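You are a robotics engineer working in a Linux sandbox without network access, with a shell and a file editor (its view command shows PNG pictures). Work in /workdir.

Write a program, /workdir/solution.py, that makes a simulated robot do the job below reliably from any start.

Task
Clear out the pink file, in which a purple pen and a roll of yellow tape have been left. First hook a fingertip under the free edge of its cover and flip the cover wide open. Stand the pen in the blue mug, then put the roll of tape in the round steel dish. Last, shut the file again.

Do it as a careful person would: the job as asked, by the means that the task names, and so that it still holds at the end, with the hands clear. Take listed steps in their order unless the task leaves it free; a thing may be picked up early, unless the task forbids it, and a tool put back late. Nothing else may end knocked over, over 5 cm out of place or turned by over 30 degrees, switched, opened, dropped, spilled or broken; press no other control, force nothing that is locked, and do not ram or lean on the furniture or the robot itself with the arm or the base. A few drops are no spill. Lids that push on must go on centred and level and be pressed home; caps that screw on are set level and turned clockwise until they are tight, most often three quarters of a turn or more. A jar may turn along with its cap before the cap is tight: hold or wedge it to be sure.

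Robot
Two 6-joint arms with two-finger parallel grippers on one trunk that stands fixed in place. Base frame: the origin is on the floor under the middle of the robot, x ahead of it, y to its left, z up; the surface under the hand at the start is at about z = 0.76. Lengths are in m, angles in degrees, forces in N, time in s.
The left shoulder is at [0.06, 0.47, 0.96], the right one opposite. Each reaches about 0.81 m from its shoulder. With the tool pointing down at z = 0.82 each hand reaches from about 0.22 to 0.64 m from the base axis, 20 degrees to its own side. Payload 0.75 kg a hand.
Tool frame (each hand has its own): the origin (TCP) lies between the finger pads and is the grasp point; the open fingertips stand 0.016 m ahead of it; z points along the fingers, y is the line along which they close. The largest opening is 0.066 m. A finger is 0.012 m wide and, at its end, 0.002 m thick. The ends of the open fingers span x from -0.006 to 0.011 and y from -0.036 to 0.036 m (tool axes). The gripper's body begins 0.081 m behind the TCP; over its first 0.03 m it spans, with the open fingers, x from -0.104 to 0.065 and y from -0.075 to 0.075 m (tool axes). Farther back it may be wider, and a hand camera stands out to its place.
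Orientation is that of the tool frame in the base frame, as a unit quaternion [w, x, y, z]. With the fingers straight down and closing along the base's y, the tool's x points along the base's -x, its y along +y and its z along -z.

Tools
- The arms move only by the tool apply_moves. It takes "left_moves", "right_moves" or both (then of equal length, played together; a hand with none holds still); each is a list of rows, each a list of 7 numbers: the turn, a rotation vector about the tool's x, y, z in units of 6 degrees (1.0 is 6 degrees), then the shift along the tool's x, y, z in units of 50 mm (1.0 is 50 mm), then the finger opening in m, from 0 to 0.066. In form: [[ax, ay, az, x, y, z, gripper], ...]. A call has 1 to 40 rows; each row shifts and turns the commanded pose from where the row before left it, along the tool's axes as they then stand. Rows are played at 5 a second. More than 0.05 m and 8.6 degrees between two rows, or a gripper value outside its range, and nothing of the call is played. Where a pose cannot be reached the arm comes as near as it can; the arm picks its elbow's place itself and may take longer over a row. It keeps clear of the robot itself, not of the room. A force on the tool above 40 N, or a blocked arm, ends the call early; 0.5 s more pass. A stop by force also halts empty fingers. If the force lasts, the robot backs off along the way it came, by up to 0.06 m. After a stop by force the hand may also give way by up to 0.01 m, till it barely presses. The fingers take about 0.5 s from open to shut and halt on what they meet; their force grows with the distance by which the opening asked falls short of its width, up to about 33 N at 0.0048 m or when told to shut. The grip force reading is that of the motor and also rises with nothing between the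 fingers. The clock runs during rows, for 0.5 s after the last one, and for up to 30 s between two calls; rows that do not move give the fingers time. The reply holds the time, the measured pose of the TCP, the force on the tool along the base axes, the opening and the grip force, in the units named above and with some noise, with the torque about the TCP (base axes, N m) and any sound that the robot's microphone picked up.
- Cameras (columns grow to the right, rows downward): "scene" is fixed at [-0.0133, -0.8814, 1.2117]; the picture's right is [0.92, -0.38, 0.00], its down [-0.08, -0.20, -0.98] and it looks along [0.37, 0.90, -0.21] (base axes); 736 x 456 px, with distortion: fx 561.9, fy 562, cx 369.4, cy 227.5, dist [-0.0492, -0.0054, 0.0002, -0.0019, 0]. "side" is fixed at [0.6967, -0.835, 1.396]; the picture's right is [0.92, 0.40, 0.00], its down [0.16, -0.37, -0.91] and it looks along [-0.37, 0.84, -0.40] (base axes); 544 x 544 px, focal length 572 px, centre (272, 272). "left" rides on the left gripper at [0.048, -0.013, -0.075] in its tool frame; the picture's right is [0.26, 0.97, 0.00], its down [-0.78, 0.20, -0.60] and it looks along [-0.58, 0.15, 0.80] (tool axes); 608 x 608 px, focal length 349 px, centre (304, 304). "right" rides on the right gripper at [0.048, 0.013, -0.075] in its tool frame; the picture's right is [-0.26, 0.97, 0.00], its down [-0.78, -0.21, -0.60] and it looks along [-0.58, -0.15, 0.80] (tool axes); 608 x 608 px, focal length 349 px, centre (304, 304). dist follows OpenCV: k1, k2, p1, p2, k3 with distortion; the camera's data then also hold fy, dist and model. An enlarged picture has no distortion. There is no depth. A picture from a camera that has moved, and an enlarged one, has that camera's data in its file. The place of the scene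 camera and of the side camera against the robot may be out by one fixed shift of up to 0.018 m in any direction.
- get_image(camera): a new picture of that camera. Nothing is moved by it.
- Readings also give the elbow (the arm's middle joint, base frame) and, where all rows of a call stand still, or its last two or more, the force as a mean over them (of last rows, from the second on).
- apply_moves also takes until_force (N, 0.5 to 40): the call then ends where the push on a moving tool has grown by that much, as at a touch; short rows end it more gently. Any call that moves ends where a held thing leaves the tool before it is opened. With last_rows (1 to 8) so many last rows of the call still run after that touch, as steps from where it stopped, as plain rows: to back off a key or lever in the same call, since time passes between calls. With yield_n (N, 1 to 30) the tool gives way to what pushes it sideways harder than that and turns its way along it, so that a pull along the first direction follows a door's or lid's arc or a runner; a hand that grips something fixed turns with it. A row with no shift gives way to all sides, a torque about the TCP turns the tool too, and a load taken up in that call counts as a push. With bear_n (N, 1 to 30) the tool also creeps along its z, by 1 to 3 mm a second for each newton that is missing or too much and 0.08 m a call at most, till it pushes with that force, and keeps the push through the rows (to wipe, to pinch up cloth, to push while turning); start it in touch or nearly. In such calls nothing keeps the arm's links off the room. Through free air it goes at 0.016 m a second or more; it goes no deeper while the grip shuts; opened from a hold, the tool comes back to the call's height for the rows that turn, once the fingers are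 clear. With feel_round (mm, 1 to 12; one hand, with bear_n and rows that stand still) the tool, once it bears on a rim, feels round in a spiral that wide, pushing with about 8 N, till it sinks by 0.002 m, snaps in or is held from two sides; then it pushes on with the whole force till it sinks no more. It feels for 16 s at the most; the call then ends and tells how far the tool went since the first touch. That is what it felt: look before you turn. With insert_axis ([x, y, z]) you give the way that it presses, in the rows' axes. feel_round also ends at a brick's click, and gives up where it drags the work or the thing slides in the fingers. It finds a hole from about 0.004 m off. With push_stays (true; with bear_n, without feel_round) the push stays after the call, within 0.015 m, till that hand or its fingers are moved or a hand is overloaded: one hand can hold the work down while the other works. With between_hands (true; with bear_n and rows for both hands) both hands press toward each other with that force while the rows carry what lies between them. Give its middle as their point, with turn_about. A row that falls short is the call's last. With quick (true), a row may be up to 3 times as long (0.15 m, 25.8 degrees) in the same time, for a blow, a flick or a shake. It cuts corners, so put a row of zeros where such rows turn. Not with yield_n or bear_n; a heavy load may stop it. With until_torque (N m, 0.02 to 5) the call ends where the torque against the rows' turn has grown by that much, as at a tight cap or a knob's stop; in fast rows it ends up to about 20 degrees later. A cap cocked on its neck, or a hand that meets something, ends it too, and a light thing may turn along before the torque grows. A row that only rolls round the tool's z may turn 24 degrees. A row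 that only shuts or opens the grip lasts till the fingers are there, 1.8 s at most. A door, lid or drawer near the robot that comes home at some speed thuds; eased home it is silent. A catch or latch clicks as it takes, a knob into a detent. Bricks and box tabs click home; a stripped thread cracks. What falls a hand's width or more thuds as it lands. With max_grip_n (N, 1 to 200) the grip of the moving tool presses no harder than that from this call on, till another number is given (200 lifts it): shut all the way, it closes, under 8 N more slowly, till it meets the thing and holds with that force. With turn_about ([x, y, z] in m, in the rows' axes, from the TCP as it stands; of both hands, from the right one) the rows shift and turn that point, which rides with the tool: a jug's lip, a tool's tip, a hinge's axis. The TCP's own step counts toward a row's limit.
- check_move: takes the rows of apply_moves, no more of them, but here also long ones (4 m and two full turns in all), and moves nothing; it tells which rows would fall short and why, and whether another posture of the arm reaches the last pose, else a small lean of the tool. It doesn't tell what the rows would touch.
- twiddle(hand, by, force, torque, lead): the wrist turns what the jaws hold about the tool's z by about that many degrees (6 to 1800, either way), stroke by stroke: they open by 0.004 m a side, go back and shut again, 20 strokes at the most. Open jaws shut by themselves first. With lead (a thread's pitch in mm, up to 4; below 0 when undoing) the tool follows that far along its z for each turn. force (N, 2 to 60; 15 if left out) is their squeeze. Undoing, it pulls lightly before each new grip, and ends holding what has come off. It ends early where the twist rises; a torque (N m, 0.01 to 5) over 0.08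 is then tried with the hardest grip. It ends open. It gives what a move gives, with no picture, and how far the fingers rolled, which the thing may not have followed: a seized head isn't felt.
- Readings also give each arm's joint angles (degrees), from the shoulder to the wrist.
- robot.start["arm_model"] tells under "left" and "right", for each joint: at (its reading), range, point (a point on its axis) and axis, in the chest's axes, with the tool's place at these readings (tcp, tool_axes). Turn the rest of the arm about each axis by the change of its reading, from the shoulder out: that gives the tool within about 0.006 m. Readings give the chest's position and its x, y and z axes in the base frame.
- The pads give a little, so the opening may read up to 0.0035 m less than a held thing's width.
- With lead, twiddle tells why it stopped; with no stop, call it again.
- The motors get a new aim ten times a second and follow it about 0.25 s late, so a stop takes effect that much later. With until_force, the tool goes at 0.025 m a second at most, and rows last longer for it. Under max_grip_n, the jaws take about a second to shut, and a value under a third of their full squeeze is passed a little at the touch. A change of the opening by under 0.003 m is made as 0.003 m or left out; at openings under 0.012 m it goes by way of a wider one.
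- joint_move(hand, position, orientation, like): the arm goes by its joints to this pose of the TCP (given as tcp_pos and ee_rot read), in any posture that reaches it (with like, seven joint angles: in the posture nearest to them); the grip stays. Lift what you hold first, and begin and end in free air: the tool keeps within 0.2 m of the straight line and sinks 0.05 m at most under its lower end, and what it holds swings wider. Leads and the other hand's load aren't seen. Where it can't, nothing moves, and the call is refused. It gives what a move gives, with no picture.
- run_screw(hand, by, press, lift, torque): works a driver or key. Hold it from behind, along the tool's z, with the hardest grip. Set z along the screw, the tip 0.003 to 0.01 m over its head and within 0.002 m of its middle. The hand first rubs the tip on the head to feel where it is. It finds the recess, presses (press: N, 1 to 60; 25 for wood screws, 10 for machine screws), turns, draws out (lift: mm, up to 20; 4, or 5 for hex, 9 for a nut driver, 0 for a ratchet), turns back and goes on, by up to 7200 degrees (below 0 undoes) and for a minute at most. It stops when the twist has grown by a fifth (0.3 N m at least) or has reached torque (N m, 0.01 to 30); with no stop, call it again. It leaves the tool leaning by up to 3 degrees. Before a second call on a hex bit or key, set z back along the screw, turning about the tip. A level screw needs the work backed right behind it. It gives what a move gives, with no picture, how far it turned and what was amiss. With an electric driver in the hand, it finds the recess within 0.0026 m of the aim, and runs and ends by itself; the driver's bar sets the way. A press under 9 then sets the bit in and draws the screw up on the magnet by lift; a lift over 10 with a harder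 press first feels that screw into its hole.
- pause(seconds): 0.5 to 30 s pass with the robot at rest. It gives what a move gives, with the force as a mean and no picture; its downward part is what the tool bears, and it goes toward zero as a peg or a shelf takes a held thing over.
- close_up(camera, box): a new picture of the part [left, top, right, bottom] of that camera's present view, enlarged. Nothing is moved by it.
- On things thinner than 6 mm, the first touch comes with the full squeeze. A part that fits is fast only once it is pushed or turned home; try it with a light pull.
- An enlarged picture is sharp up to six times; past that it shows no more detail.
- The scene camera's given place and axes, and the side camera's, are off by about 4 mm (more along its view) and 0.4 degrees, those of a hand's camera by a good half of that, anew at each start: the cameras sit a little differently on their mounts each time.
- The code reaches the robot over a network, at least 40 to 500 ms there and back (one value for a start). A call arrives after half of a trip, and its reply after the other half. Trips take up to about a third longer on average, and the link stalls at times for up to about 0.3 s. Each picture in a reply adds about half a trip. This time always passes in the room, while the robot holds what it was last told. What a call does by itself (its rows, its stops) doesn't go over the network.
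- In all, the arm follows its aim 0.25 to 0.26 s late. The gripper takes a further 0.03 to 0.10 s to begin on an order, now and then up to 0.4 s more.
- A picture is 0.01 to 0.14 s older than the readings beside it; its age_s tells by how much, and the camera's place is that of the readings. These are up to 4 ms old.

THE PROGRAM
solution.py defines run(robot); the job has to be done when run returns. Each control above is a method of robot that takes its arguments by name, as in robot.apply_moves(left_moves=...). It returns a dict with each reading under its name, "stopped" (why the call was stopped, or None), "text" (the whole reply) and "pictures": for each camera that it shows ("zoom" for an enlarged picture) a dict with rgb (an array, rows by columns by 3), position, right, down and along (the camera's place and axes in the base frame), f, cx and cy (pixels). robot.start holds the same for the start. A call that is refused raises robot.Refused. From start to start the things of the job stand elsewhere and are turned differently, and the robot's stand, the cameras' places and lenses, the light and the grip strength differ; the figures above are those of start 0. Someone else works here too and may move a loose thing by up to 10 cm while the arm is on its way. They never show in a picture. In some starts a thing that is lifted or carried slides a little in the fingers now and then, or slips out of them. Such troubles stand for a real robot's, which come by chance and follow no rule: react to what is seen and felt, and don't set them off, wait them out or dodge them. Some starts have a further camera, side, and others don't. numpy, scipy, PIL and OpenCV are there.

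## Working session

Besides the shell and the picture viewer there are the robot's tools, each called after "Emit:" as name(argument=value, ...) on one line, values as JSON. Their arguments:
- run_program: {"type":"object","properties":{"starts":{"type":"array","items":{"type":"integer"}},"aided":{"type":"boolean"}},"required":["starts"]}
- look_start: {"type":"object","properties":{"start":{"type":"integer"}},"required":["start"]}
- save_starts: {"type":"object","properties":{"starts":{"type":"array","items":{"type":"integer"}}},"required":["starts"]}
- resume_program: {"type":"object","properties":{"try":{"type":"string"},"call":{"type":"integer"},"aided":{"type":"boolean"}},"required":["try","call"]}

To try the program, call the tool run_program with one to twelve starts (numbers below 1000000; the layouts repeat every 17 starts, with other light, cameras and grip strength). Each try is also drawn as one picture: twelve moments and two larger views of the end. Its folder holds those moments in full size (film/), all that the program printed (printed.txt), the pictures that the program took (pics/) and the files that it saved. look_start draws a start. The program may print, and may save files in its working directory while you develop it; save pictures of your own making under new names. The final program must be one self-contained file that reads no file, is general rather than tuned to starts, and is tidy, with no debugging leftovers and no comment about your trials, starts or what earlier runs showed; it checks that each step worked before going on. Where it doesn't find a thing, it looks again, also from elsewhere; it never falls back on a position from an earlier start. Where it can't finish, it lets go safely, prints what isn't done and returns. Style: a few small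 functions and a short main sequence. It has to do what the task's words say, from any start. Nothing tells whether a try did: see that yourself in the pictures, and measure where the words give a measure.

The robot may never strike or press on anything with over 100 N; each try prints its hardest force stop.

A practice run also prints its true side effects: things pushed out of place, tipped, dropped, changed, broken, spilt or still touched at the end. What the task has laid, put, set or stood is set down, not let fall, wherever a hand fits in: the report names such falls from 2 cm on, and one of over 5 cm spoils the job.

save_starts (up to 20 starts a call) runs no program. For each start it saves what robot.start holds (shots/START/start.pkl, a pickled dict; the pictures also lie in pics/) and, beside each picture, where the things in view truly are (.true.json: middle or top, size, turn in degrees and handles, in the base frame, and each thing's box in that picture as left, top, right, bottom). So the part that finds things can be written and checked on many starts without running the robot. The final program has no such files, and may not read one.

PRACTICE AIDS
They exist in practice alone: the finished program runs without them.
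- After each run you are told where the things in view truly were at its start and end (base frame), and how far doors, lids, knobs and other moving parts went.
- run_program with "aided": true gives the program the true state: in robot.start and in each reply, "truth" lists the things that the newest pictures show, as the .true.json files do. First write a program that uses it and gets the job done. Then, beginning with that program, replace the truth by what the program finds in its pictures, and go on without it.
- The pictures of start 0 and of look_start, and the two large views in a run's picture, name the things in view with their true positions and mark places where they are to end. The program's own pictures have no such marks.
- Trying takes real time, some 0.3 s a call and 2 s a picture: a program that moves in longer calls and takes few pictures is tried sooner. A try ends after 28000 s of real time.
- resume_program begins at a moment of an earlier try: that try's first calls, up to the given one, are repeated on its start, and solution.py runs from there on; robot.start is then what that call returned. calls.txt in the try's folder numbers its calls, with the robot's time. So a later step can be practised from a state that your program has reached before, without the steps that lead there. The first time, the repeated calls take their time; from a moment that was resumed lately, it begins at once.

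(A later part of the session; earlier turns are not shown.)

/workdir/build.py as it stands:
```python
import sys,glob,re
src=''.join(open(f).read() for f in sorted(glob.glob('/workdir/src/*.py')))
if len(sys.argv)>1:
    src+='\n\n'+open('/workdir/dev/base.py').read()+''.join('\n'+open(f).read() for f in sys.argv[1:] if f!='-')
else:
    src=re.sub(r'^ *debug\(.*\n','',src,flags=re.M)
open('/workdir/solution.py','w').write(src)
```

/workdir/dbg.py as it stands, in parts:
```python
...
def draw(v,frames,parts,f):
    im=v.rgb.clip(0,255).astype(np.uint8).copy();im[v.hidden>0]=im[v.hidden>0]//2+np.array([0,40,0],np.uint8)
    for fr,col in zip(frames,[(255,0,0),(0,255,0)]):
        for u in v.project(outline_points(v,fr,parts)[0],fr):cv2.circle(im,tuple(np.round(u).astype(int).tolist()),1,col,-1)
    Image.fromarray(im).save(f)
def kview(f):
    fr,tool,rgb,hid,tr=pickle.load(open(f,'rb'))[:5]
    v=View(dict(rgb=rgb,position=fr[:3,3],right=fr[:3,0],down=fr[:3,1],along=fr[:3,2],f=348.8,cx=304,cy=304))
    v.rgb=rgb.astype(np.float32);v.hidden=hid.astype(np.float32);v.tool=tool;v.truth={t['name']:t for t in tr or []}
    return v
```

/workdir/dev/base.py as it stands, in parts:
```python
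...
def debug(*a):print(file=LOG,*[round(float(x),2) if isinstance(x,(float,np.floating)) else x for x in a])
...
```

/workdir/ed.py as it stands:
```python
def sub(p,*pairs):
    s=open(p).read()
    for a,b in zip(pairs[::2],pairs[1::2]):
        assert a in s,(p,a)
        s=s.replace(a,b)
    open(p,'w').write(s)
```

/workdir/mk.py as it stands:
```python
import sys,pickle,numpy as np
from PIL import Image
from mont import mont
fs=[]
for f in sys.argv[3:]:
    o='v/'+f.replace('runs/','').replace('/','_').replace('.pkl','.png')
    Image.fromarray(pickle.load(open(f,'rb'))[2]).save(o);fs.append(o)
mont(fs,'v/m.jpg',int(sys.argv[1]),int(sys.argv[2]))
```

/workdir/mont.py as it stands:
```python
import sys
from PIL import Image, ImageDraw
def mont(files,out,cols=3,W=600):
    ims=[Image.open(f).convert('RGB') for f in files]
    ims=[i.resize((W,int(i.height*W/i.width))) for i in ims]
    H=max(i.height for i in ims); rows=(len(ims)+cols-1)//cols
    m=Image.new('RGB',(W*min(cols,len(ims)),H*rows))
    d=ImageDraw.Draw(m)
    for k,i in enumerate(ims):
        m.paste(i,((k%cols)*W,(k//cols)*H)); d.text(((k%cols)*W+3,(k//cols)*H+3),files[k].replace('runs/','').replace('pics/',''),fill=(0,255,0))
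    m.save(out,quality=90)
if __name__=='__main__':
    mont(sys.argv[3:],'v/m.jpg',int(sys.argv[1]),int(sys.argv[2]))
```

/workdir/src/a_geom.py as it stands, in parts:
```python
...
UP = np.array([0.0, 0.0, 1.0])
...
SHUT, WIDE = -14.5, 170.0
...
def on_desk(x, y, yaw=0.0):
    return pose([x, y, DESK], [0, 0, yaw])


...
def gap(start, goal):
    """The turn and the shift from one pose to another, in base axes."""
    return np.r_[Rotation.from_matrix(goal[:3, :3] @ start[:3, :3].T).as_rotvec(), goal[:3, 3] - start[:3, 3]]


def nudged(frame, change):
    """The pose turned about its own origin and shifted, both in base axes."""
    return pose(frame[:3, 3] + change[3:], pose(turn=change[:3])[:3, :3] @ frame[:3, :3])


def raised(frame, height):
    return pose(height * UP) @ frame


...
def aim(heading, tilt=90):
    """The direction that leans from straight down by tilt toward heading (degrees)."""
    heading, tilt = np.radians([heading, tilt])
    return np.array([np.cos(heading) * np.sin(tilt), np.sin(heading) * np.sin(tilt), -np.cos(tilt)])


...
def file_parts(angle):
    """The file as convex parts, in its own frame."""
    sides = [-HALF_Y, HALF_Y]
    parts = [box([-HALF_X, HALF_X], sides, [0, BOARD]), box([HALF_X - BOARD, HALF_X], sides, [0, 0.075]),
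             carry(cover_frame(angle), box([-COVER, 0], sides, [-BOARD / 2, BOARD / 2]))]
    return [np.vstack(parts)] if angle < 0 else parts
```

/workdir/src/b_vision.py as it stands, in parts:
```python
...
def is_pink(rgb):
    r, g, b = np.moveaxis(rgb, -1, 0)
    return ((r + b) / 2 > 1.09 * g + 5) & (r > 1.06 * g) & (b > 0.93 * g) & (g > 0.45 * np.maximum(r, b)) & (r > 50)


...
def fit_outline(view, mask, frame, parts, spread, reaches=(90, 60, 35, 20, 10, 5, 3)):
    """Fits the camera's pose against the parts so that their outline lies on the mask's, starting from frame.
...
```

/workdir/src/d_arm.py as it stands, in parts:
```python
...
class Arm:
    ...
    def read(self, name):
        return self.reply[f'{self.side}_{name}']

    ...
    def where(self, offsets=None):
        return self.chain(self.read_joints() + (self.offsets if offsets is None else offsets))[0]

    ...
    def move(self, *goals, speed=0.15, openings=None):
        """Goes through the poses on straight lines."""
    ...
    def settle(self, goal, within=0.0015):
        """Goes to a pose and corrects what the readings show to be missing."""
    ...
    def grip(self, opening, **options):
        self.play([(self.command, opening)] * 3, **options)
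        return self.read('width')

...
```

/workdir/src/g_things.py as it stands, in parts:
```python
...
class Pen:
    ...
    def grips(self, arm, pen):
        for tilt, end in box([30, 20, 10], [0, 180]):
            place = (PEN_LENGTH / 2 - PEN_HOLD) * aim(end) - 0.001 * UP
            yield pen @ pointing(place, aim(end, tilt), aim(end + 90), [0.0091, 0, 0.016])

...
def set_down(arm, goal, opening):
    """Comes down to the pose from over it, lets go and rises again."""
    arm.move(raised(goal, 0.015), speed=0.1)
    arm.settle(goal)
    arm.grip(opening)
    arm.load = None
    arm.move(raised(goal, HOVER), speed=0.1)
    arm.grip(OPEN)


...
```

View /workdir/runs/013_start7/film.png

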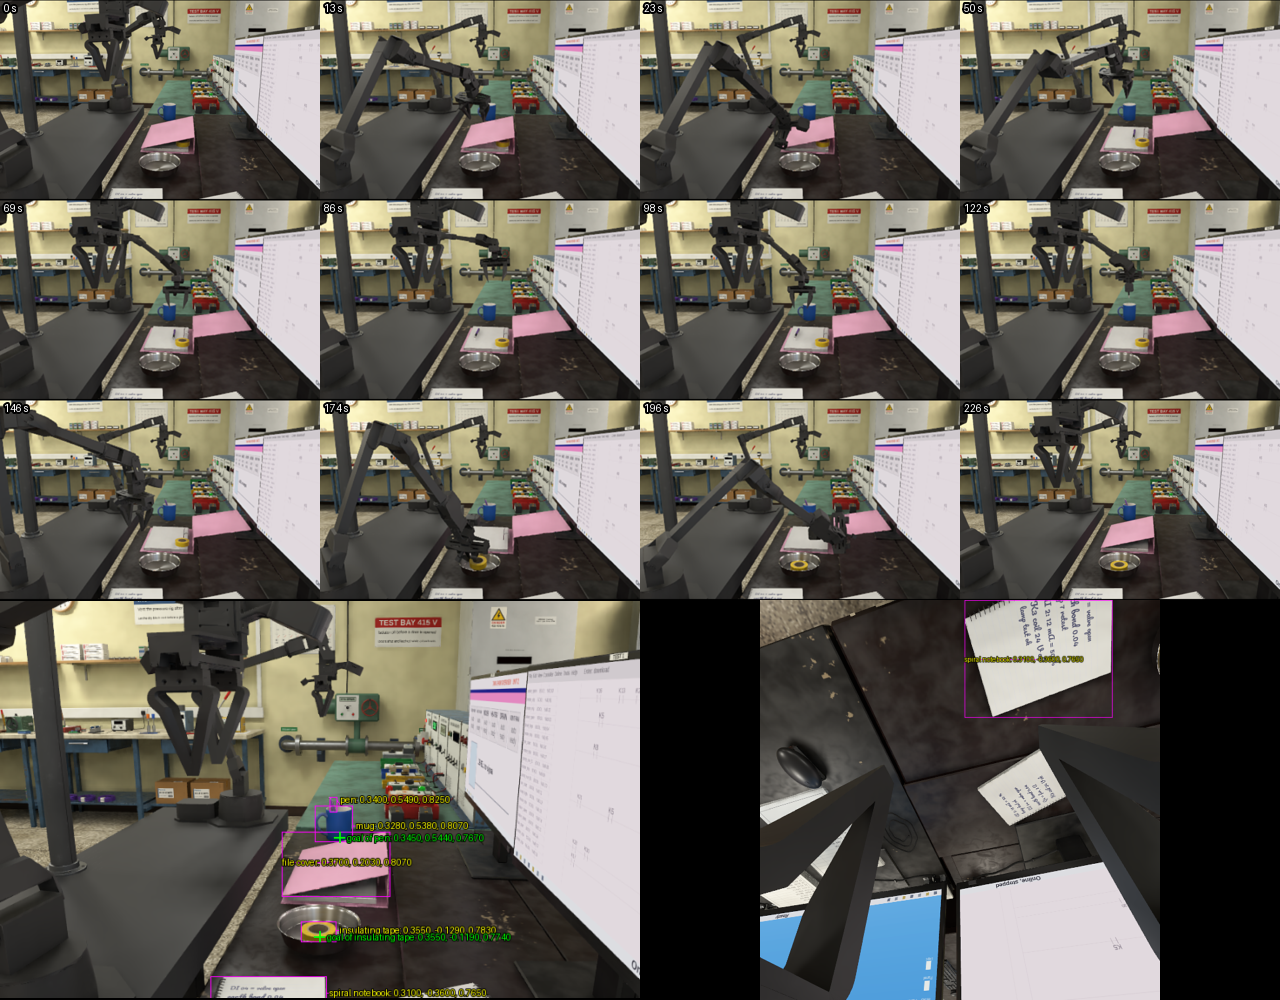

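```bash
cd /workdir; grep -B8 -A1 '^held' runs/013_start1/log.txt | grep 'settle\|held\|truth' | cut -c1-150 | head -30; python3 - <<'E'
from ed import sub
sub('src/g_things.py','''    arm.move(raised(goal, 0.015), speed=0.1)
    arm.settle(goal)
    arm.grip(opening)''','''    arm.move(raised(goal, 0.02), speed=0.1)
    arm.move(goal, speed=0.03)
    debug('down', gap(goal, arm.where())[3:] * 1000)
    arm.grip(opening)''',"aim(end) - 0.001 * UP","aim(end) + 0.0005 * UP")
E
python3 build.py -
cat > st.py <<'E'
import sys,glob,re
for d in sorted(glob.glob(f'runs/{sys.argv[1]}_start*'),key=lambda d:int(d.split('start')[1])):
    L=open(d+'/log.txt').read().split('\n')
    fits=[l for l in L if l.startswith('fit')]
    bad=[(l.split()[-2:]) for l in fits if float(l.split()[-2])<0.6 or float(l.split()[-1])>15]
    print(d[5:],'held',[l.split()[1] for l in L if l.startswith('held')],'down',[l[5:] for l in L if l.startswith('down')],'badfit',bad,
      'purple',[l.split()[1] for l in L if l.startswith('purple') and float(l.split()[1])>0],'snd',[l.strip()[6:] for l in L if 'sound' in l],[l[8:] for l in L if l.startswith('TROUBLE')])
E
```

```text
settle [-1.3 -0.2 -4. ] [-0.  -0.5 -0.3 -0.8  0.4  0.4]
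settle [-0.8  0.9 -0.2] [ 0.2  0.  -0.1  0.  -0.3 -0.3]
settle [-3.9  1.9 -5.6] [ 0.  -0.4 -0.9 -1.2  0.6  1.1]
settle [-1.1  1.4 -0.6] [ 0.  -0.   0.1  1.2 -0.4 -1.3]
held 11.1 18.4
   truth pen [393. 232. 899.] -90.0 1 tcp left [390.9 263.1 913. ] t 80.8
held 11.1 17.8
   truth pen [ 311.  446. 1021.] -6.0 24 tcp left [ 284.2  447.4 1046.5] t 85.6
held 11.1 18.5
   truth pen [311. 446. 966.] -70.0 89 tcp left [303.8 432.1 998.3] t 91.4
held 11.1 18.5
   truth pen [313. 443. 862.] -73.0 89 tcp left [306.5 430.5 893.3] t 93.2
settle [2.9 0.2 1.3] [ 0.2  0.1 -0.1  0.2  0.6  0.2]
settle [-2.3 -0.6  0. ] [-0.2  0.5 -1.   0.4  0.6 -0.3]
settle [-0.9  1.5 -1.5] [-0.2 -0.1 -0.2  0.4  0.6 -0.3]
settle [0.5 2.  0.8] [-0.1 -0.1  0.3  0.   0.3  0. ]
settle [-1.2 -0.6  0.7] [-0.1  0.4 -0.6  0.   0.3  0. ]
   truth insulating tape [434.  61. 786.] -84.0 1 tcp right [414.7  73.7 796.6] t 133.6
held 14.7 18.7
   truth insulating tape [405.  18. 906.] -84.0 1 tcp right [385.6  30.4 916. ] t 135.8
held 14.7 19.7
   truth insulating tape [ 267. -180.  982.] -79.0 19 tcp right [ 247.9 -165.6  990.9] t 137.9
held 14.7 18.8
   truth insulating tape [ 264. -142.  904.] -52.0 1 tcp right [ 238.7 -139.1  914.3] t 140.7
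held 14.7 19.1
   truth insulating tape [ 263. -142.  799.] -52.0 1 tcp right [ 237.4 -139.8  808.7] t 142.5
```

Emit:
run_program(starts=[0,2,3,4,5,6,8,9,10,11], aided=true)

```text
start 0: the program ran to its end; ended at 212 s after 127 calls; force stops 0; side effects: none; picture: runs/014_start0/film.png
truly, at the start (base frame, m): file cover middle [0.371, 0.15, 0.807], turned to -14.5 degrees (shut -15.0, open 170.0); mug blue top [0.394, 0.441, 0.767], turned -90.0 degrees; insulating tape middle [0.435, 0.055, 0.785], turned -90.0 degrees; parts dish top [0.372, -0.147, 0.774], turned -147.0 degrees; spiral notebook middle [0.31, -0.41, 0.765], turned 6.0 degrees; lever arch file middle [0.37, 0.15, 0.797], turned -180.0 degrees; mug middle [0.394, 0.423, 0.807], turned -90.0 degrees
truly, at the end (base frame, m): file cover middle [0.372, 0.154, 0.807], turned to -14.5 degrees (shut -15.0, open 170.0); pen middle [0.397, 0.449, 0.825], turned -118.0 degrees; mug blue top [0.394, 0.441, 0.767], turned -90.0 degrees; insulating tape middle [0.371, -0.148, 0.783], turned -100.0 degrees; parts dish top [0.372, -0.147, 0.774], turned -147.0 degrees; mug middle [0.394, 0.423, 0.807], turned -90.0 degrees; spiral notebook middle [0.31, -0.41, 0.765], turned 6.0 degrees
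truly, parts that move: file cover turns from -15 (shut) to 170 (open) degrees: -14.5 at the start, -14.5 to 170 on the way, -14.5 at the end; left monitor power button slides from 0 (shut) to 2 (open) mm: -0 at the start, -0 to -0 on the way, -0 at the end
Trouble: the pen is not in the hand.
All done.

start 2: the program ran to its end; ended at 219 s after 126 calls; force stops 1, the hardest at 48 N; side effects: none; picture: runs/014_start2/film.png
truly, at the start (base frame, m): file cover middle [0.371, -0.15, 0.807], turned to -14.5 degrees (shut -15.0, open 170.0); mug blue top [0.314, 0.154, 0.767], turned -30.0 degrees; insulating tape middle [0.435, -0.245, 0.785], turned -90.0 degrees; parts dish top [0.375, -0.419, 0.774], turned -6.0 degrees; lever arch file middle [0.37, -0.15, 0.797], turned 180.0 degrees
truly, at the end (base frame, m): file cover middle [0.377, -0.139, 0.807], turned to -14.5 degrees (shut -15.0, open 170.0); pen middle [0.296, 0.14, 0.834], turned 32.0 degrees; mug blue top [0.314, 0.154, 0.767], turned -30.0 degrees; insulating tape middle [0.375, -0.418, 0.783], turned -118.0 degrees; parts dish top [0.375, -0.419, 0.774], turned -6.0 degrees; steel parts dish middle [0.375, -0.419, 0.781], turned -6.0 degrees; spiral notebook middle [0.31, -0.71, 0.765], turned 6.0 degrees; standby battery middle [0.53, 0.39, 0.788], turned -87.0 degrees
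truly, parts that move: file cover turns from -15 (shut) to 170 (open) degrees: -14.5 at the start, -14.5 to 170 on the way, -14.5 at the end; left monitor power button slides from 0 (shut) to 2 (open) mm: -0 at the start, -0 to -0 on the way, -0 at the end
Trouble: the file is not where it was.
Trouble: the right arm was stopped: stopped in row 40 (right hand): the force on the tool passed its limit at 48 N (the readings are from after the stop); the commanded pose is now the measured one.
All done.

start 3: the program ran to its end; ended at 222 s after 127 calls; force stops 0; side effects: none; picture: runs/014_start3/film.png
truly, at the start (base frame, m): file cover middle [0.371, -0.15, 0.807], turned to -14.5 degrees (shut -15.0, open 170.0); mug blue top [0.422, 0.175, 0.767], turned -48.0 degrees; insulating tape middle [0.435, -0.245, 0.785], turned -90.0 degrees; parts dish top [0.416, -0.427, 0.774], turned 24.0 degrees; lever arch file middle [0.37, -0.15, 0.797], turned -180.0 degrees; standby battery middle [0.53, 0.39, 0.788], turned -87.0 degrees
truly, at the end (base frame, m): file cover middle [0.372, -0.145, 0.807], turned to -14.5 degrees (shut -15.0, open 170.0); pen middle [0.402, 0.166, 0.835], turned 22.0 degrees; mug blue top [0.422, 0.175, 0.767], turned -47.0 degrees; insulating tape middle [0.416, -0.427, 0.783], turned -120.0 degrees; parts dish top [0.416, -0.427, 0.774], turned 24.0 degrees; steel parts dish middle [0.416, -0.427, 0.781], turned 24.0 degrees; spiral notebook middle [0.31, -0.71, 0.765], turned 6.0 degrees
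truly, parts that move: file cover turns from -15 (shut) to 170 (open) degrees: -14.5 at the start, -14.5 to 170 on the way, -14.5 at the end; left monitor power button slides from 0 (shut) to 2 (open) mm: -0 at the start, -0 to -0 on the way, -0 at the end
Trouble: the pen is not where it was.
All done.

start 4: the program ran to its end; ended at 185 s after 106 calls; force stops 0; side effects: none; picture: runs/014_start4/film.png
truly, at the start (base frame, m): file cover middle [0.371, 0.15, 0.807], turned to -14.5 degrees (shut -15.0, open 170.0); mug blue top [0.425, 0.447, 0.767], turned 20.0 degrees; insulating tape middle [0.435, 0.055, 0.785], turned -90.0 degrees; parts dish top [0.409, -0.117, 0.774], turned 179.0 degrees; spiral notebook middle [0.31, -0.41, 0.765], turned 6.0 degrees; mug middle [0.442, 0.453, 0.807], turned 20.0 degrees; lever arch file middle [0.37, 0.15, 0.797], turned -180.0 degrees
truly, at the end (base frame, m): file cover middle [0.372, 0.154, 0.807], turned to -14.5 degrees (shut -15.0, open 170.0); pen middle [0.425, 0.456, 0.825], turned -108.0 degrees; mug blue top [0.425, 0.447, 0.767], turned 20.0 degrees; insulating tape middle [0.411, -0.116, 0.783], turned -99.0 degrees; parts dish top [0.409, -0.117, 0.774], turned 179.0 degrees; mug middle [0.442, 0.453, 0.807], turned 20.0 degrees; spiral notebook middle [0.31, -0.41, 0.765], turned 6.0 degrees
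truly, parts that move: file cover turns from -15 (shut) to 170 (open) degrees: -14.5 at the start, -14.5 to 170 on the way, -14.5 at the end; left monitor power button slides from 0 (shut) to 2 (open) mm: -0 at the start, -0 to -0 on the way, -0 at the end
All done.

start 5: the program ran to its end; ended at 183 s after 108 calls; force stops 0; side effects: none; picture: runs/014_start5/film.png
truly, at the start (base frame, m): file cover middle [0.371, -0.15, 0.807], turned to -14.5 degrees (shut -15.0, open 170.0); mug blue top [0.344, 0.097, 0.767], turned 162.0 degrees; insulating tape middle [0.435, -0.245, 0.785], turned -90.0 degrees; parts dish top [0.432, -0.48, 0.774], turned -78.0 degrees; lever arch file middle [0.37, -0.15, 0.797], turned -180.0 degrees; standby battery middle [0.53, 0.39, 0.788], turned -87.0 degrees; steel parts dish middle [0.432, -0.48, 0.781], turned -78.0 degrees
truly, at the end (base frame, m): file cover middle [0.372, -0.144, 0.807], turned to -14.5 degrees (shut -15.0, open 170.0); pen middle [0.331, 0.078, 0.834], turned 64.0 degrees; mug blue top [0.344, 0.097, 0.767], turned 162.0 degrees; insulating tape middle [0.433, -0.48, 0.783], turned -127.0 degrees; parts dish top [0.432, -0.48, 0.774], turned -78.0 degrees; steel parts dish middle [0.432, -0.48, 0.781], turned -78.0 degrees; spiral notebook middle [0.31, -0.71, 0.765], turned 6.0 degrees
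truly, parts that move: file cover turns from -15 (shut) to 170 (open) degrees: -14.5 at the start, -14.5 to 170 on the way, -14.5 at the end; left monitor power button slides from 0 (shut) to 2 (open) mm: -0 at the start, -0 to -0 on the way, -0 at the end
All done.

start 6: the program ran to its end; ended at 186 s after 106 calls; force stops 0; side effects: none; picture: runs/014_start6/film.png
truly, at the start (base frame, m): file cover middle [0.371, 0.15, 0.807], turned to -14.5 degrees (shut -15.0, open 170.0); mug blue top [0.438, 0.469, 0.767], turned -83.0 degrees; insulating tape middle [0.435, 0.055, 0.785], turned -90.0 degrees; parts dish top [0.412, -0.125, 0.774], turned 0.0 degrees; spiral notebook middle [0.31, -0.41, 0.765], turned 6.0 degrees; lever arch file middle [0.37, 0.15, 0.797], turned -180.0 degrees
truly, at the end (base frame, m): file cover middle [0.371, 0.153, 0.807], turned to -14.5 degrees (shut -15.0, open 170.0); pen middle [0.43, 0.489, 0.833], turned -73.0 degrees; mug blue top [0.438, 0.469, 0.767], turned -83.0 degrees; insulating tape middle [0.416, -0.126, 0.783], turned -96.0 degrees; parts dish top [0.412, -0.125, 0.774], turned 0.0 degrees; mug middle [0.44, 0.451, 0.807], turned -83.0 degrees; spiral notebook middle [0.31, -0.41, 0.765], turned 6.0 degrees
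truly, parts that move: file cover turns from -15 (shut) to 170 (open) degrees: -14.5 at the start, -14.5 to 170 on the way, -14.5 at the end; left monitor power button slides from 0 (shut) to 2 (open) mm: -0 at the start, -0 to -0 on the way, -0 at the end; annunciator reset button slides from 0 (shut) to 4 (open) mm: -0 at the start, -0 to -0 on the way, -0 at the end
All done.

start 8: the program ran to its end; ended at 208 s after 109 calls; force stops 0; side effects: none; picture: runs/014_start8/film.png
truly, at the start (base frame, m): file cover middle [0.371, 0.15, 0.807], turned to -14.5 degrees (shut -15.0, open 170.0); mug blue top [0.38, 0.495, 0.767], turned -31.0 degrees; insulating tape middle [0.435, 0.055, 0.785], turned -90.0 degrees; parts dish top [0.338, -0.183, 0.774], turned 78.0 degrees; spiral notebook middle [0.31, -0.41, 0.765], turned 6.0 degrees; lever arch file middle [0.37, 0.15, 0.797], turned -180.0 degrees; mug middle [0.395, 0.486, 0.807], turned -31.0 degrees
truly, at the end (base frame, m): file cover middle [0.374, 0.154, 0.807], turned to -14.5 degrees (shut -15.0, open 170.0); pen middle [0.375, 0.518, 0.834], turned -84.0 degrees; mug blue top [0.38, 0.495, 0.767], turned -31.0 degrees; insulating tape middle [0.339, -0.186, 0.783], turned -73.0 degrees; parts dish top [0.338, -0.183, 0.774], turned 78.0 degrees; mug middle [0.395, 0.486, 0.807], turned -31.0 degrees; spiral notebook middle [0.31, -0.41, 0.765], turned 6.0 degrees
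truly, parts that move: file cover turns from -15 (shut) to 170 (open) degrees: -14.5 at the start, -14.5 to 170 on the way, -14.5 at the end; left monitor power button slides from 0 (shut) to 2 (open) mm: -0 at the start, -0 to -0 on the way, -0 at the end
All done.

start 9: the program ran to its end; ended at 197 s after 107 calls; force stops 0; side effects: none; picture: runs/014_start9/film.png
truly, at the start (base frame, m): file cover middle [0.371, 0.1, 0.807], turned to -14.5 degrees (shut -15.0, open 170.0); mug blue top [0.462, 0.375, 0.767], turned -89.0 degrees; insulating tape middle [0.435, 0.005, 0.785], turned -90.0 degrees; parts dish top [0.336, -0.188, 0.774], turned -33.0 degrees; steel parts dish middle [0.336, -0.188, 0.781], turned -33.0 degrees; lever arch file middle [0.37, 0.1, 0.797], turned -180.0 degrees; mug middle [0.462, 0.357, 0.807], turned -89.0 degrees
truly, at the end (base frame, m): file cover middle [0.372, 0.108, 0.807], turned to -14.5 degrees (shut -15.0, open 170.0); pen middle [0.471, 0.394, 0.834], turned -117.0 degrees; mug blue top [0.462, 0.375, 0.767], turned -89.0 degrees; insulating tape middle [0.338, -0.183, 0.783], turned -95.0 degrees; parts dish top [0.336, -0.188, 0.774], turned -33.0 degrees; spiral notebook middle [0.31, -0.46, 0.765], turned 6.0 degrees; mug middle [0.462, 0.357, 0.807], turned -89.0 degrees
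truly, parts that move: file cover turns from -15 (shut) to 170 (open) degrees: -14.5 at the start, -14.5 to 170 on the way, -14.5 at the end; left monitor power button slides from 0 (shut) to 2 (open) mm: -0 at the start, -0 to -0 on the way, -0 at the end
All done.

start 10: the program ran to its end; ended at 229 s after 123 calls; force stops 0; side effects: none; picture: runs/014_start10/film.png
truly, at the start (base frame, m): file cover middle [0.371, 0.15, 0.807], turned to -14.5 degrees (shut -15.0, open 170.0); mug blue top [0.418, 0.441, 0.767], turned -2.0 degrees; insulating tape middle [0.435, 0.055, 0.785], turned -90.0 degrees; parts dish top [0.338, -0.176, 0.774], turned -56.0 degrees; spiral notebook middle [0.31, -0.41, 0.765], turned 6.0 degrees; mug middle [0.436, 0.44, 0.807], turned -2.0 degrees
truly, at the end (base frame, m): file cover middle [0.372, 0.156, 0.807], turned to -14.5 degrees (shut -15.0, open 170.0); pen middle [0.416, 0.45, 0.825], turned -67.0 degrees; mug blue top [0.418, 0.441, 0.767], turned -2.0 degrees; insulating tape middle [0.338, -0.175, 0.783], turned -104.0 degrees; parts dish top [0.338, -0.176, 0.774], turned -56.0 degrees; mug middle [0.436, 0.44, 0.807], turned -2.0 degrees; spiral notebook middle [0.31, -0.41, 0.765], turned 6.0 degrees
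truly, parts that move: file cover turns from -15 (shut) to 170 (open) degrees: -14.5 at the start, -14.5 to 170 on the way, -14.5 at the end; left monitor power button slides from 0 (shut) to 2 (open) mm: -0 at the start, -0 to -0 on the way, -0 at the end
Trouble: the file is not where it was.
All done.

start 11: the program ran to its end; ended at 193 s after 107 calls; force stops 0; side effects: none; picture: runs/014_start11/film.png
truly, at the start (base frame, m): file cover middle [0.371, -0.15, 0.807], turned to -14.5 degrees (shut -15.0, open 170.0); insulating tape middle [0.435, -0.245, 0.785], turned -90.0 degrees; parts dish top [0.308, -0.435, 0.774], turned 59.0 degrees; steel parts dish middle [0.308, -0.435, 0.781], turned 59.0 degrees; lever arch file middle [0.37, -0.15, 0.797], turned 180.0 degrees; standby battery middle [0.53, 0.39, 0.788], turned -87.0 degrees
truly, at the end (base frame, m): file cover middle [0.374, -0.14, 0.807], turned to -14.5 degrees (shut -15.0, open 170.0); pen middle [0.361, 0.112, 0.826], turned 32.0 degrees; insulating tape middle [0.309, -0.432, 0.783], turned -116.0 degrees; parts dish top [0.308, -0.435, 0.774], turned 59.0 degrees; steel parts dish middle [0.308, -0.435, 0.781], turned 59.0 degrees; spiral notebook middle [0.31, -0.71, 0.765], turned 6.0 degrees; standby battery middle [0.53, 0.39, 0.788], turned -87.0 degrees
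truly, parts that move: file cover turns from -15 (shut) to 170 (open) degrees: -14.5 at the start, -14.5 to 170 on the way, -14.5 at the end; left monitor power button slides from 0 (shut) to 2 (open) mm: -0 at the start, -0 to -0 on the way, -0 at the end
All done.
```

```bash
cd /workdir; python3 st.py 014; for s in 2 10; do echo == $s; grep -n -B9 -A5 TROUBLE runs/014_start$s/log.txt | cut -c1-190; done
```

```text
014_start0 held ['0.0', '11.2', '11.2', '11.2', '11.2', '15.3', '15.3', '15.3', '15.3'] down ['[ 1.9 -2.7  3.5]', '[-0.3 -0.5  1.9]'] badfit [['0.49', '0.03'], ['0.58', '2.17'], ['0.51', '1.17']] purple ['0.13'] snd [] ['the pen is not in the hand']
014_start2 held ['11.0', '11.0', '11.0', '11.0', '13.8', '13.8', '13.8', '13.8'] down ['[ 1.7 -0.3  3.2]', '[-0.6  0.8  0.9]'] badfit [['0.51', '0.19']] purple ['0.08'] snd [] ['the file is not where it was', 'the right arm was stopped: stopped in row 40 (right hand): the force on the tool passed its limit at 48 N (the readings are from after the stop); the commanded pose is now the measured one']
014_start3 held ['11.2', '11.2', '11.2', '11.2', '13.9', '13.9', '13.9', '13.9'] down ['[1.8 2.2 1.4]', '[-1.2 -0.3  0.9]'] badfit [['0.49', '0.25'], ['0.56', '1.24']] purple ['0.08'] snd [] ['the pen is not where it was']
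014_start4 held ['11.0', '11.0', '11.0', '11.0', '15.2', '15.0', '15.0', '15.0'] down ['[ 0.2 -1.5  4. ]', '[ 0.1 -2.   0.4]'] badfit [['0.48', '0.99']] purple ['0.13'] snd [] []
014_start5 held ['11.0', '11.0', '11.0', '11.0', '13.7', '13.7', '13.7', '13.7'] down ['[-0.6  0.4  3.7]', '[0.4 0.6 3.4]'] badfit [['0.48', '0.85'], ['0.0', '0.0'], ['0.0', '0.0']] purple ['0.08'] snd [] []
014_start6 held ['10.9', '10.9', '10.9', '10.9', '15.7', '13.4', '13.4', '13.1'] down ['[ 1.4 -2.6  3.4]', '[ 0.6 -0.8  5.5]'] badfit [['0.54', '0.55']] purple ['0.08'] snd [] []
014_start8 held ['11.2', '11.2', '11.2', '11.2', '15.8', '15.8', '15.8', '15.5'] down ['[ 1.  -1.6  4. ]', '[-1.7 -1.1 -0.2]'] badfit [['0.47', '1.1']] purple ['0.09'] snd [] []
014_start9 held ['11.0', '10.8', '10.1', '10.1', '13.9', '13.7', '13.7', '13.7'] down ['[ 1.  -1.4  5. ]', '[-0.3 -0.1  0.9]'] badfit [['0.51', '0.64']] purple ['0.08'] snd [] []
014_start10 held ['10.9', '10.9', '10.9', '10.9', '15.2', '15.2', '15.2', '15.2'] down ['[ 0.9 -1.4  4.2]', '[0.8 0.2 1.4]'] badfit [['0.58', '4.19'], ['0.47', '1.06'], ['0.59', '4.59']] purple ['0.1'] snd [] ['the file is not where it was']
014_start11 held ['11.1', '11.0', '11.0', '10.7', '13.8', '13.8', '13.8', '13.8'] down ['[0.9 1.7 1. ]', '[-0.1 -0.1  1. ]'] badfit [['0.47', '1.22']] purple ['0.08'] snd [] []
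== 2
139-ring 0.02 [ 378. -419.    0.] 0.96 1.0
140-vessel [ 379. -420.  802.] True
141-DONE put the tape in the dish [ 373.3 -142.4  -17.6]
142-look 27 right t=154.9 at [ 330.4 -212.1  952.5]
143-fit right [ 0.1  0.1 -0. ] [ 1.   0.8 -0.6] 0.94 0.83
144-look 28 right t=160.7 at [ 471.3 -353.2  978.6]
145-fit right [-0.1  0.1 -0.2] [-2.8  1.6 -0.6] 0.62 2.87
146-look 29 right t=162.8 at [ 532.8 -333.1  868.7]
147-fit right [-0.1 -0.1  0.5] [ 3.7 -0.8  1.6] 0.6 7.9
148:TROUBLE the file is not where it was
149-look 30 right t=175.5 at [ 330.2 -214.9  952.9]
150-fit right [0.1 0.  0. ] [ 1.3 -1.5 -0.4] 0.94 0.73
151-look 31 right t=181.5 at [ 470.7 -354.1  979. ]
152-fit right [-0.  -0.1  0. ] [-0.5  1.7  0.7] 0.65 1.15
153-look 32 right t=183.8 at [ 533.2 -332.8  869.1]
154-fit right [-0.1 -0.1  0.6] [ 2.8 -0.1  1.5] 0.6 6.9
155-   truth lever arch file [ 376. -139.  797.] 178.0 0 tcp right [ 269.4 -269.9  802.1] t 203.9
156:TROUBLE the right arm was stopped: stopped in row 40 (right hand): the force on the tool passed its limit at 48 N (the readings are from after the stop); the commanded pose is now the me
157-look 33 right t=215.9 at [ 330.3 -215.   964.3]
158-fit right [-0.   0.3  0.3] [-4.2 -4.4 -2.5] 0.99 6.68
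159-DONE shut the file [ 374.3 -139.1  -26.9]
== 10
143-ring 0.02 [ 335. -174.    0.] 0.97 1.0
144-vessel [ 336. -175.  802.] True
145-DONE put the tape in the dish [367.8 157.3 -18.1]
146-look 27 right t=165.4 at [334.1  31.6 919.2]
147-fit right [ 0.2  0.  -0.1] [1.2 3.4 0.4] 0.89 0.83
148-look 28 right t=171.9 at [466.1 -56.7 978.2]
149-fit right [ 0.1  0.1 -0.2] [-1.1 -3.1 -0.2] 0.61 5.3
150-look 29 right t=174.1 at [527.4 -29.9 866.7]
151-fit right [0.1 0.1 0.3] [ 2.3 -0.9 -1.2] 0.59 4.59
152:TROUBLE the file is not where it was
153-look 30 right t=188.4 at [331.3  32.6 920.7]
154-fit right [-0.   0.   0.3] [ 0.8  0.8 -0.8] 0.88 0.42
155-look 31 right t=195.2 at [468.5 -56.1 977.7]
156-fit right [ 0.   0.  -0.1] [-1.9 -1.5 -0.1] 0.62 2.01
157-look 32 right t=197.3 at [526.2 -29.8 867. ]
```

```bash
cd /workdir; for s in 0 3; do echo == $s; grep -n -B14 -A2 TROUBLE runs/014_start$s/log.txt | grep -v 'fit\|ring' | cut -c1-150; done
```

```text
== 0
55-choose [395.4 205.6 794.9] -91.08 30.0 [  24.7   26.2  115.2   53.    37.6 -105.8]
56-look 16 left t=69.0 at [395.3 232.8 853.7]
58-pen 9.85 90.0 737
59-see pen [394.6 169.  776. ] -91.25
60-choose [395.4 205.1 794.9] -91.25 30.0 [  24.7   26.2  115.1   52.9   37.7 -105.8]
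61-   truth pen [351. 203. 782.] -91.0 93 tcp left [398.5 219.  829.6] t 71.8
62-settle [-2.8  1.  -8.8] [-0.1 -1.  -0.5 -0.5  0.8  0.9]
63-   truth pen [328. 217. 780.] -92.0 54 tcp left [396.6 219.5 820.2] t 72.6
64-settle [-0.9  0.5  0.7] [-0.1  0.1  0.2  1.2 -0.4 -1.4]
65-settle [-1.4  2.2 -7.2] [ 0.1 -0.8 -0.3 -0.4  0.6  0.6]
66-settle [-0.9  2.  -0.3] [ 0.1  0.1  0.1  1.3 -0.4 -1.7]
67-settle [-0.3  1.9 -0.5] [ 0.1 -0.   0.3  1.6 -0.5 -1.8]
68-held 0.0 2.1
69:TROUBLE the pen is not in the hand
70-look 17 left t=88.5 at [331.3 218.4 959.9]
== 3
49-pen 11.36 87.92 786
50-see pen [ 391.4 -129.   776. ] -91.15
51-choose [392.2 -92.9 794.9] -91.15 30.0 [ 53.5  59.5  49.7  23.   50.9 -51. ]
52-look 15 left t=76.3 at [395.9 -32.9 901. ]
54-pen 9.72 89.11 788
55-see pen [ 391.5 -131.5  776. ] -91.25
56-choose [392.3 -95.4 794.9] -91.25 30.0 [ 53.7  60.   48.3  22.8  51.4 -50.8]
57-   truth pen [ 387. -121.  781.] -91.0 1 tcp left [396.  -62.4 848.9] t 78.1
58-look 16 left t=78.1 at [396.  -62.4 848.9]
60-pen 10.36 75.17 737
61-see pen [353.9 -57.5 776. ] 88.78
62:TROUBLE the pen is not where it was
63-   truth pen [340. -72. 780.] -95.0 54 tcp left [396.4 -62.8 847.9] t 79.9
64-look 17 left t=88.4 at [335.7 -24.5 923.5]
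```

```bash
cd /workdir; tail -22 runs/014_start2/calls.txt | cut -c1-330; ls runs/014_start2/film; cat > t21.py <<'E'
from dbg import *
from mont import mont
fs=[]
for n,pl in((28,(0.3735,-0.1424,-0.0176)),(29,(0.3735,-0.1424,-0.0176)),(16,(0.371,-0.146,-0.01)),(15,(0.371,-0.146,-0.01))):
    v=kview(f'runs/014_start2/v{n}.pkl');fr=np.linalg.inv(on_desk(*pl))@v.frame
    ch,_,sh=fit_outline(v,is_pink(v.rgb),fr,file_parts(WIDE),np.diag([.005]*3+[.004]*3)**2);print(ch,sh)
    draw(v,[nudged(fr,ch)],file_parts(WIDE),f'v/a{n}.png');fs.append(f'v/a{n}.png')
mont(fs,'v/m.jpg',2,608)
E
python3 t21.py
```

```text
105 170.6 s apply_moves
106 171.5 s apply_moves
107 174.2 s joint_move
108 175.5 s apply_moves
109 175.8 s get_image
110 177.4 s apply_moves
111 180.1 s joint_move
112 181.5 s apply_moves
113 181.7 s get_image
114 183.8 s apply_moves
115 183.9 s get_image
116 185.9 s apply_moves
117 194.7 s apply_moves
118 203.9 s apply_moves
119 205.2 s apply_moves
120 207.4 s apply_moves
121 209.0 s apply_moves
122 211.1 s apply_moves
123 212.4 s apply_moves
124 215.9 s apply_moves
125 216.1 s get_image
126 219.0 s apply_moves
00_0s.png
01_14s.png
02_26s.png
03_50s.png
04_75s.png
05_93s.png
06_105s.png
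07_125s.png
08_147s.png
09_174s.png
10_195s.png
11_219s.png
[-0.0021  0.0015 -0.0035 -0.0018  0.0023 -0.0008] 0.6197916666666666
[-0.0027  0.0011  0.0062  0.0051  0.0003  0.0021] 0.6077844311377245
[-0.0004  0.     -0.0002 -0.0002 -0.0023 -0.0004] 0.5194805194805194
[ 0.0008  0.0019  0.0028 -0.0019 -0.0026  0.0015] 0.6
```

View /workdir/v/m.jpg

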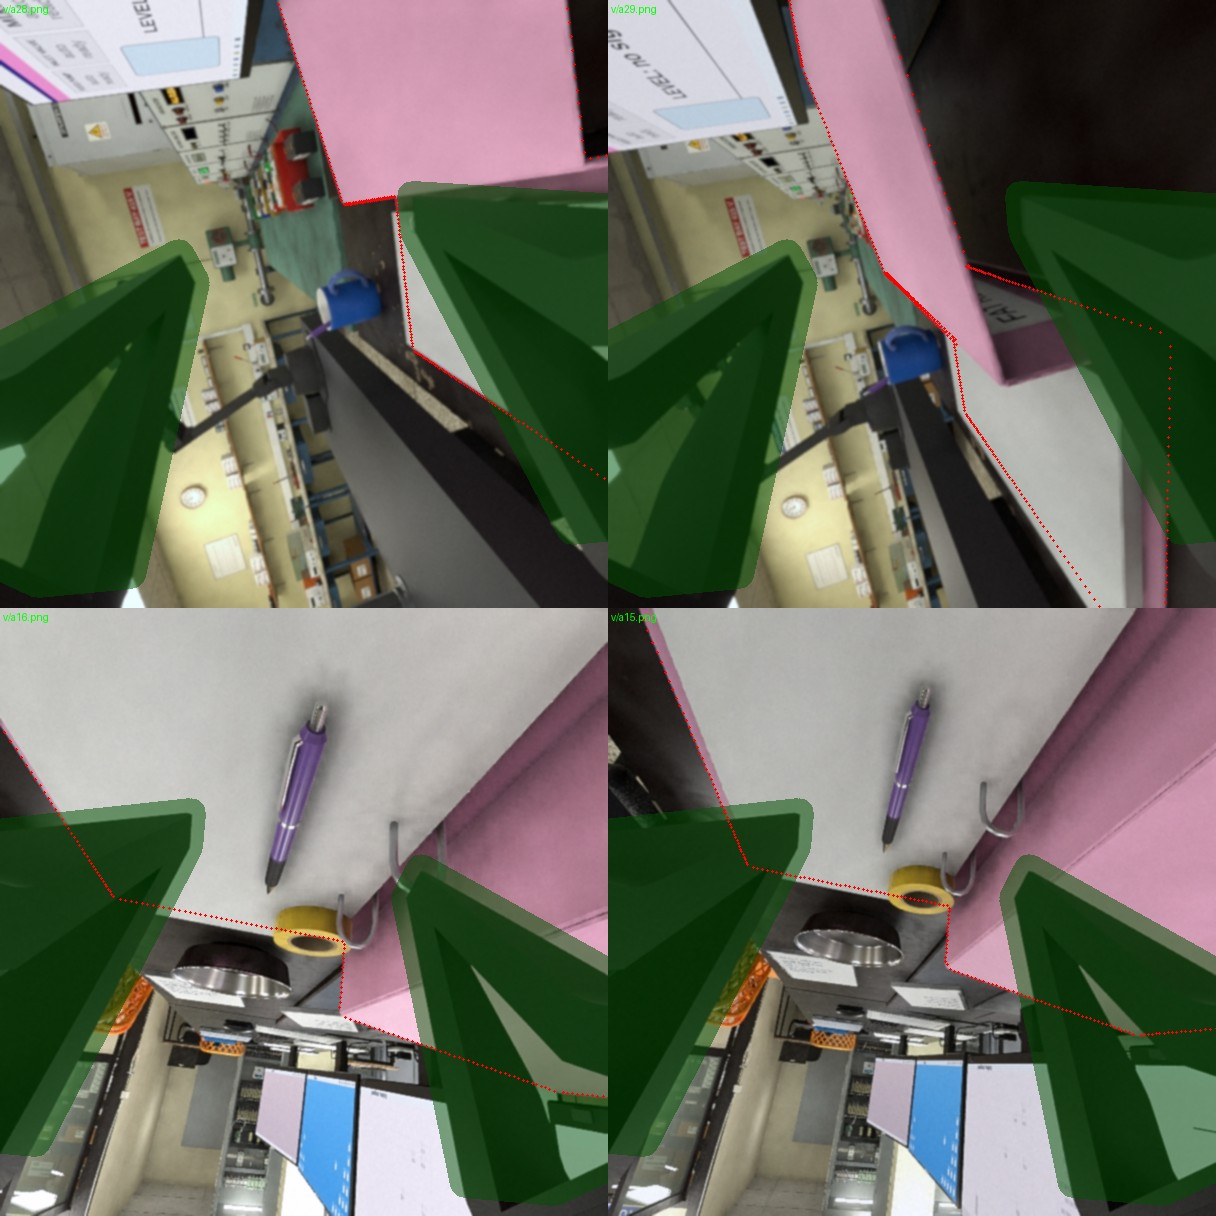

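```bash
cd /workdir; for s in 9 11; do echo == $s; grep 'truth pen\|^held\|^down' runs/014_start$s/log.txt | sed -n 2,14p | cut -c1-120; done; echo == 6; grep 'truth insul\|^held\|^down' runs/014_start6/log.txt | tail -12| cut -c1-120;  grep -A1 -m2 '^held' runs/014_start9/log.txt >/dev/null; for s in 9 6; do grep '^look' runs/014_start$s/log.txt | sed -n '17p;25,26p'; done; python3 mk.py 3 500 runs/014_start9/v17.pkl runs/014_start9/v18.pkl runs/014_start6/v25.pkl
```

```text
== 9
held 11.0 16.7
   truth pen [395. 186. 901.] -92.0 7 tcp left [393.9 216.  915. ] t 87.4
held 10.8 19.2
   truth pen [ 458.  374. 1022.] -15.0 30 tcp left [ 433.7  379.8 1048.3] t 91.9
held 10.1 17.7
   truth pen [460. 373. 965.] -124.0 89 tcp left [452.8 359.6 997.4] t 97.8
held 10.1 17.6
   truth pen [461. 372. 870.] -128.0 89 tcp left [453.8 357.8 901.6] t 99.5
   truth pen [461. 373. 848.] -125.0 89 tcp left [453.4 358.4 880. ] t 101.1
down [ 1.  -1.4  5. ]
   truth pen [471. 394. 834.] -117.0 71 tcp left [453.7 358.4 880.3] t 103.4
held 13.9 18.7
held 13.7 18.0
== 11
held 11.1 19.0
   truth pen [394. -65. 898.] -91.0 1 tcp left [393.8 -28.8 912.8] t 88.8
held 11.0 19.4
   truth pen [ 362.  121. 1022.] -49.0 24 tcp left [ 345.7  143.5 1047.9] t 91.2
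held 11.0 19.6
   truth pen [363. 122. 968.] -50.0 90 tcp left [349.5 121.  999.2] t 97.1
held 10.7 18.8
   truth pen [363. 121. 868.] -12.0 90 tcp left [349.4 119.7 898.3] t 98.9
   truth pen [363. 122. 846.] 27.0 90 tcp left [350.2 120.6 876.3] t 100.4
down [0.9 1.7 1. ]
   truth pen [361. 112. 826.] 32.0 88 tcp left [350.5 120.7 875.3] t 102.0
held 13.8 17.6
held 13.8 18.1
== 6
   truth insulating tape [433.  58. 786.] -89.0 0 tcp right [418.   68.9 796. ] t 129.0
held 15.7 18.9
   truth insulating tape [406.  17. 907.] -84.0 13 tcp right [389.   27.1 916.2] t 131.2
held 13.4 19.6
   truth insulating tape [ 408. -160.  984.] -94.0 7 tcp right [ 393.4 -146.1  991.8] t 133.0
held 13.4 19.8
   truth insulating tape [ 414. -128.  905.] -94.0 15 tcp right [ 397.8 -113.5  913.5] t 134.9
held 13.1 18.3
   truth insulating tape [ 414. -128.  804.] -95.0 15 tcp right [ 398.5 -113.1  813.2] t 136.5
   truth insulating tape [ 415. -126.  791.] -95.0 14 tcp right [ 399.2 -111.3  798.5] t 137.9
down [ 0.6 -0.8  5.5]
   truth insulating tape [ 416. -126.  783.] -96.0 0 tcp right [ 399.4 -111.8  797.7] t 140.2
look 17 left t=91.9 at [ 433.7  379.8 1048.3]
look 25 right t=142.5 at [ 312.  -202.3  992. ]
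look 26 right t=154.5 at [ 262.2 -257.4  965.4]
look 17 left t=84.4 at [ 416.7  462.8 1047.9]
look 25 right t=133.0 at [ 393.4 -146.1  991.8]
look 26 right t=144.9 at [ 340.9 -197.9  965.2]
```

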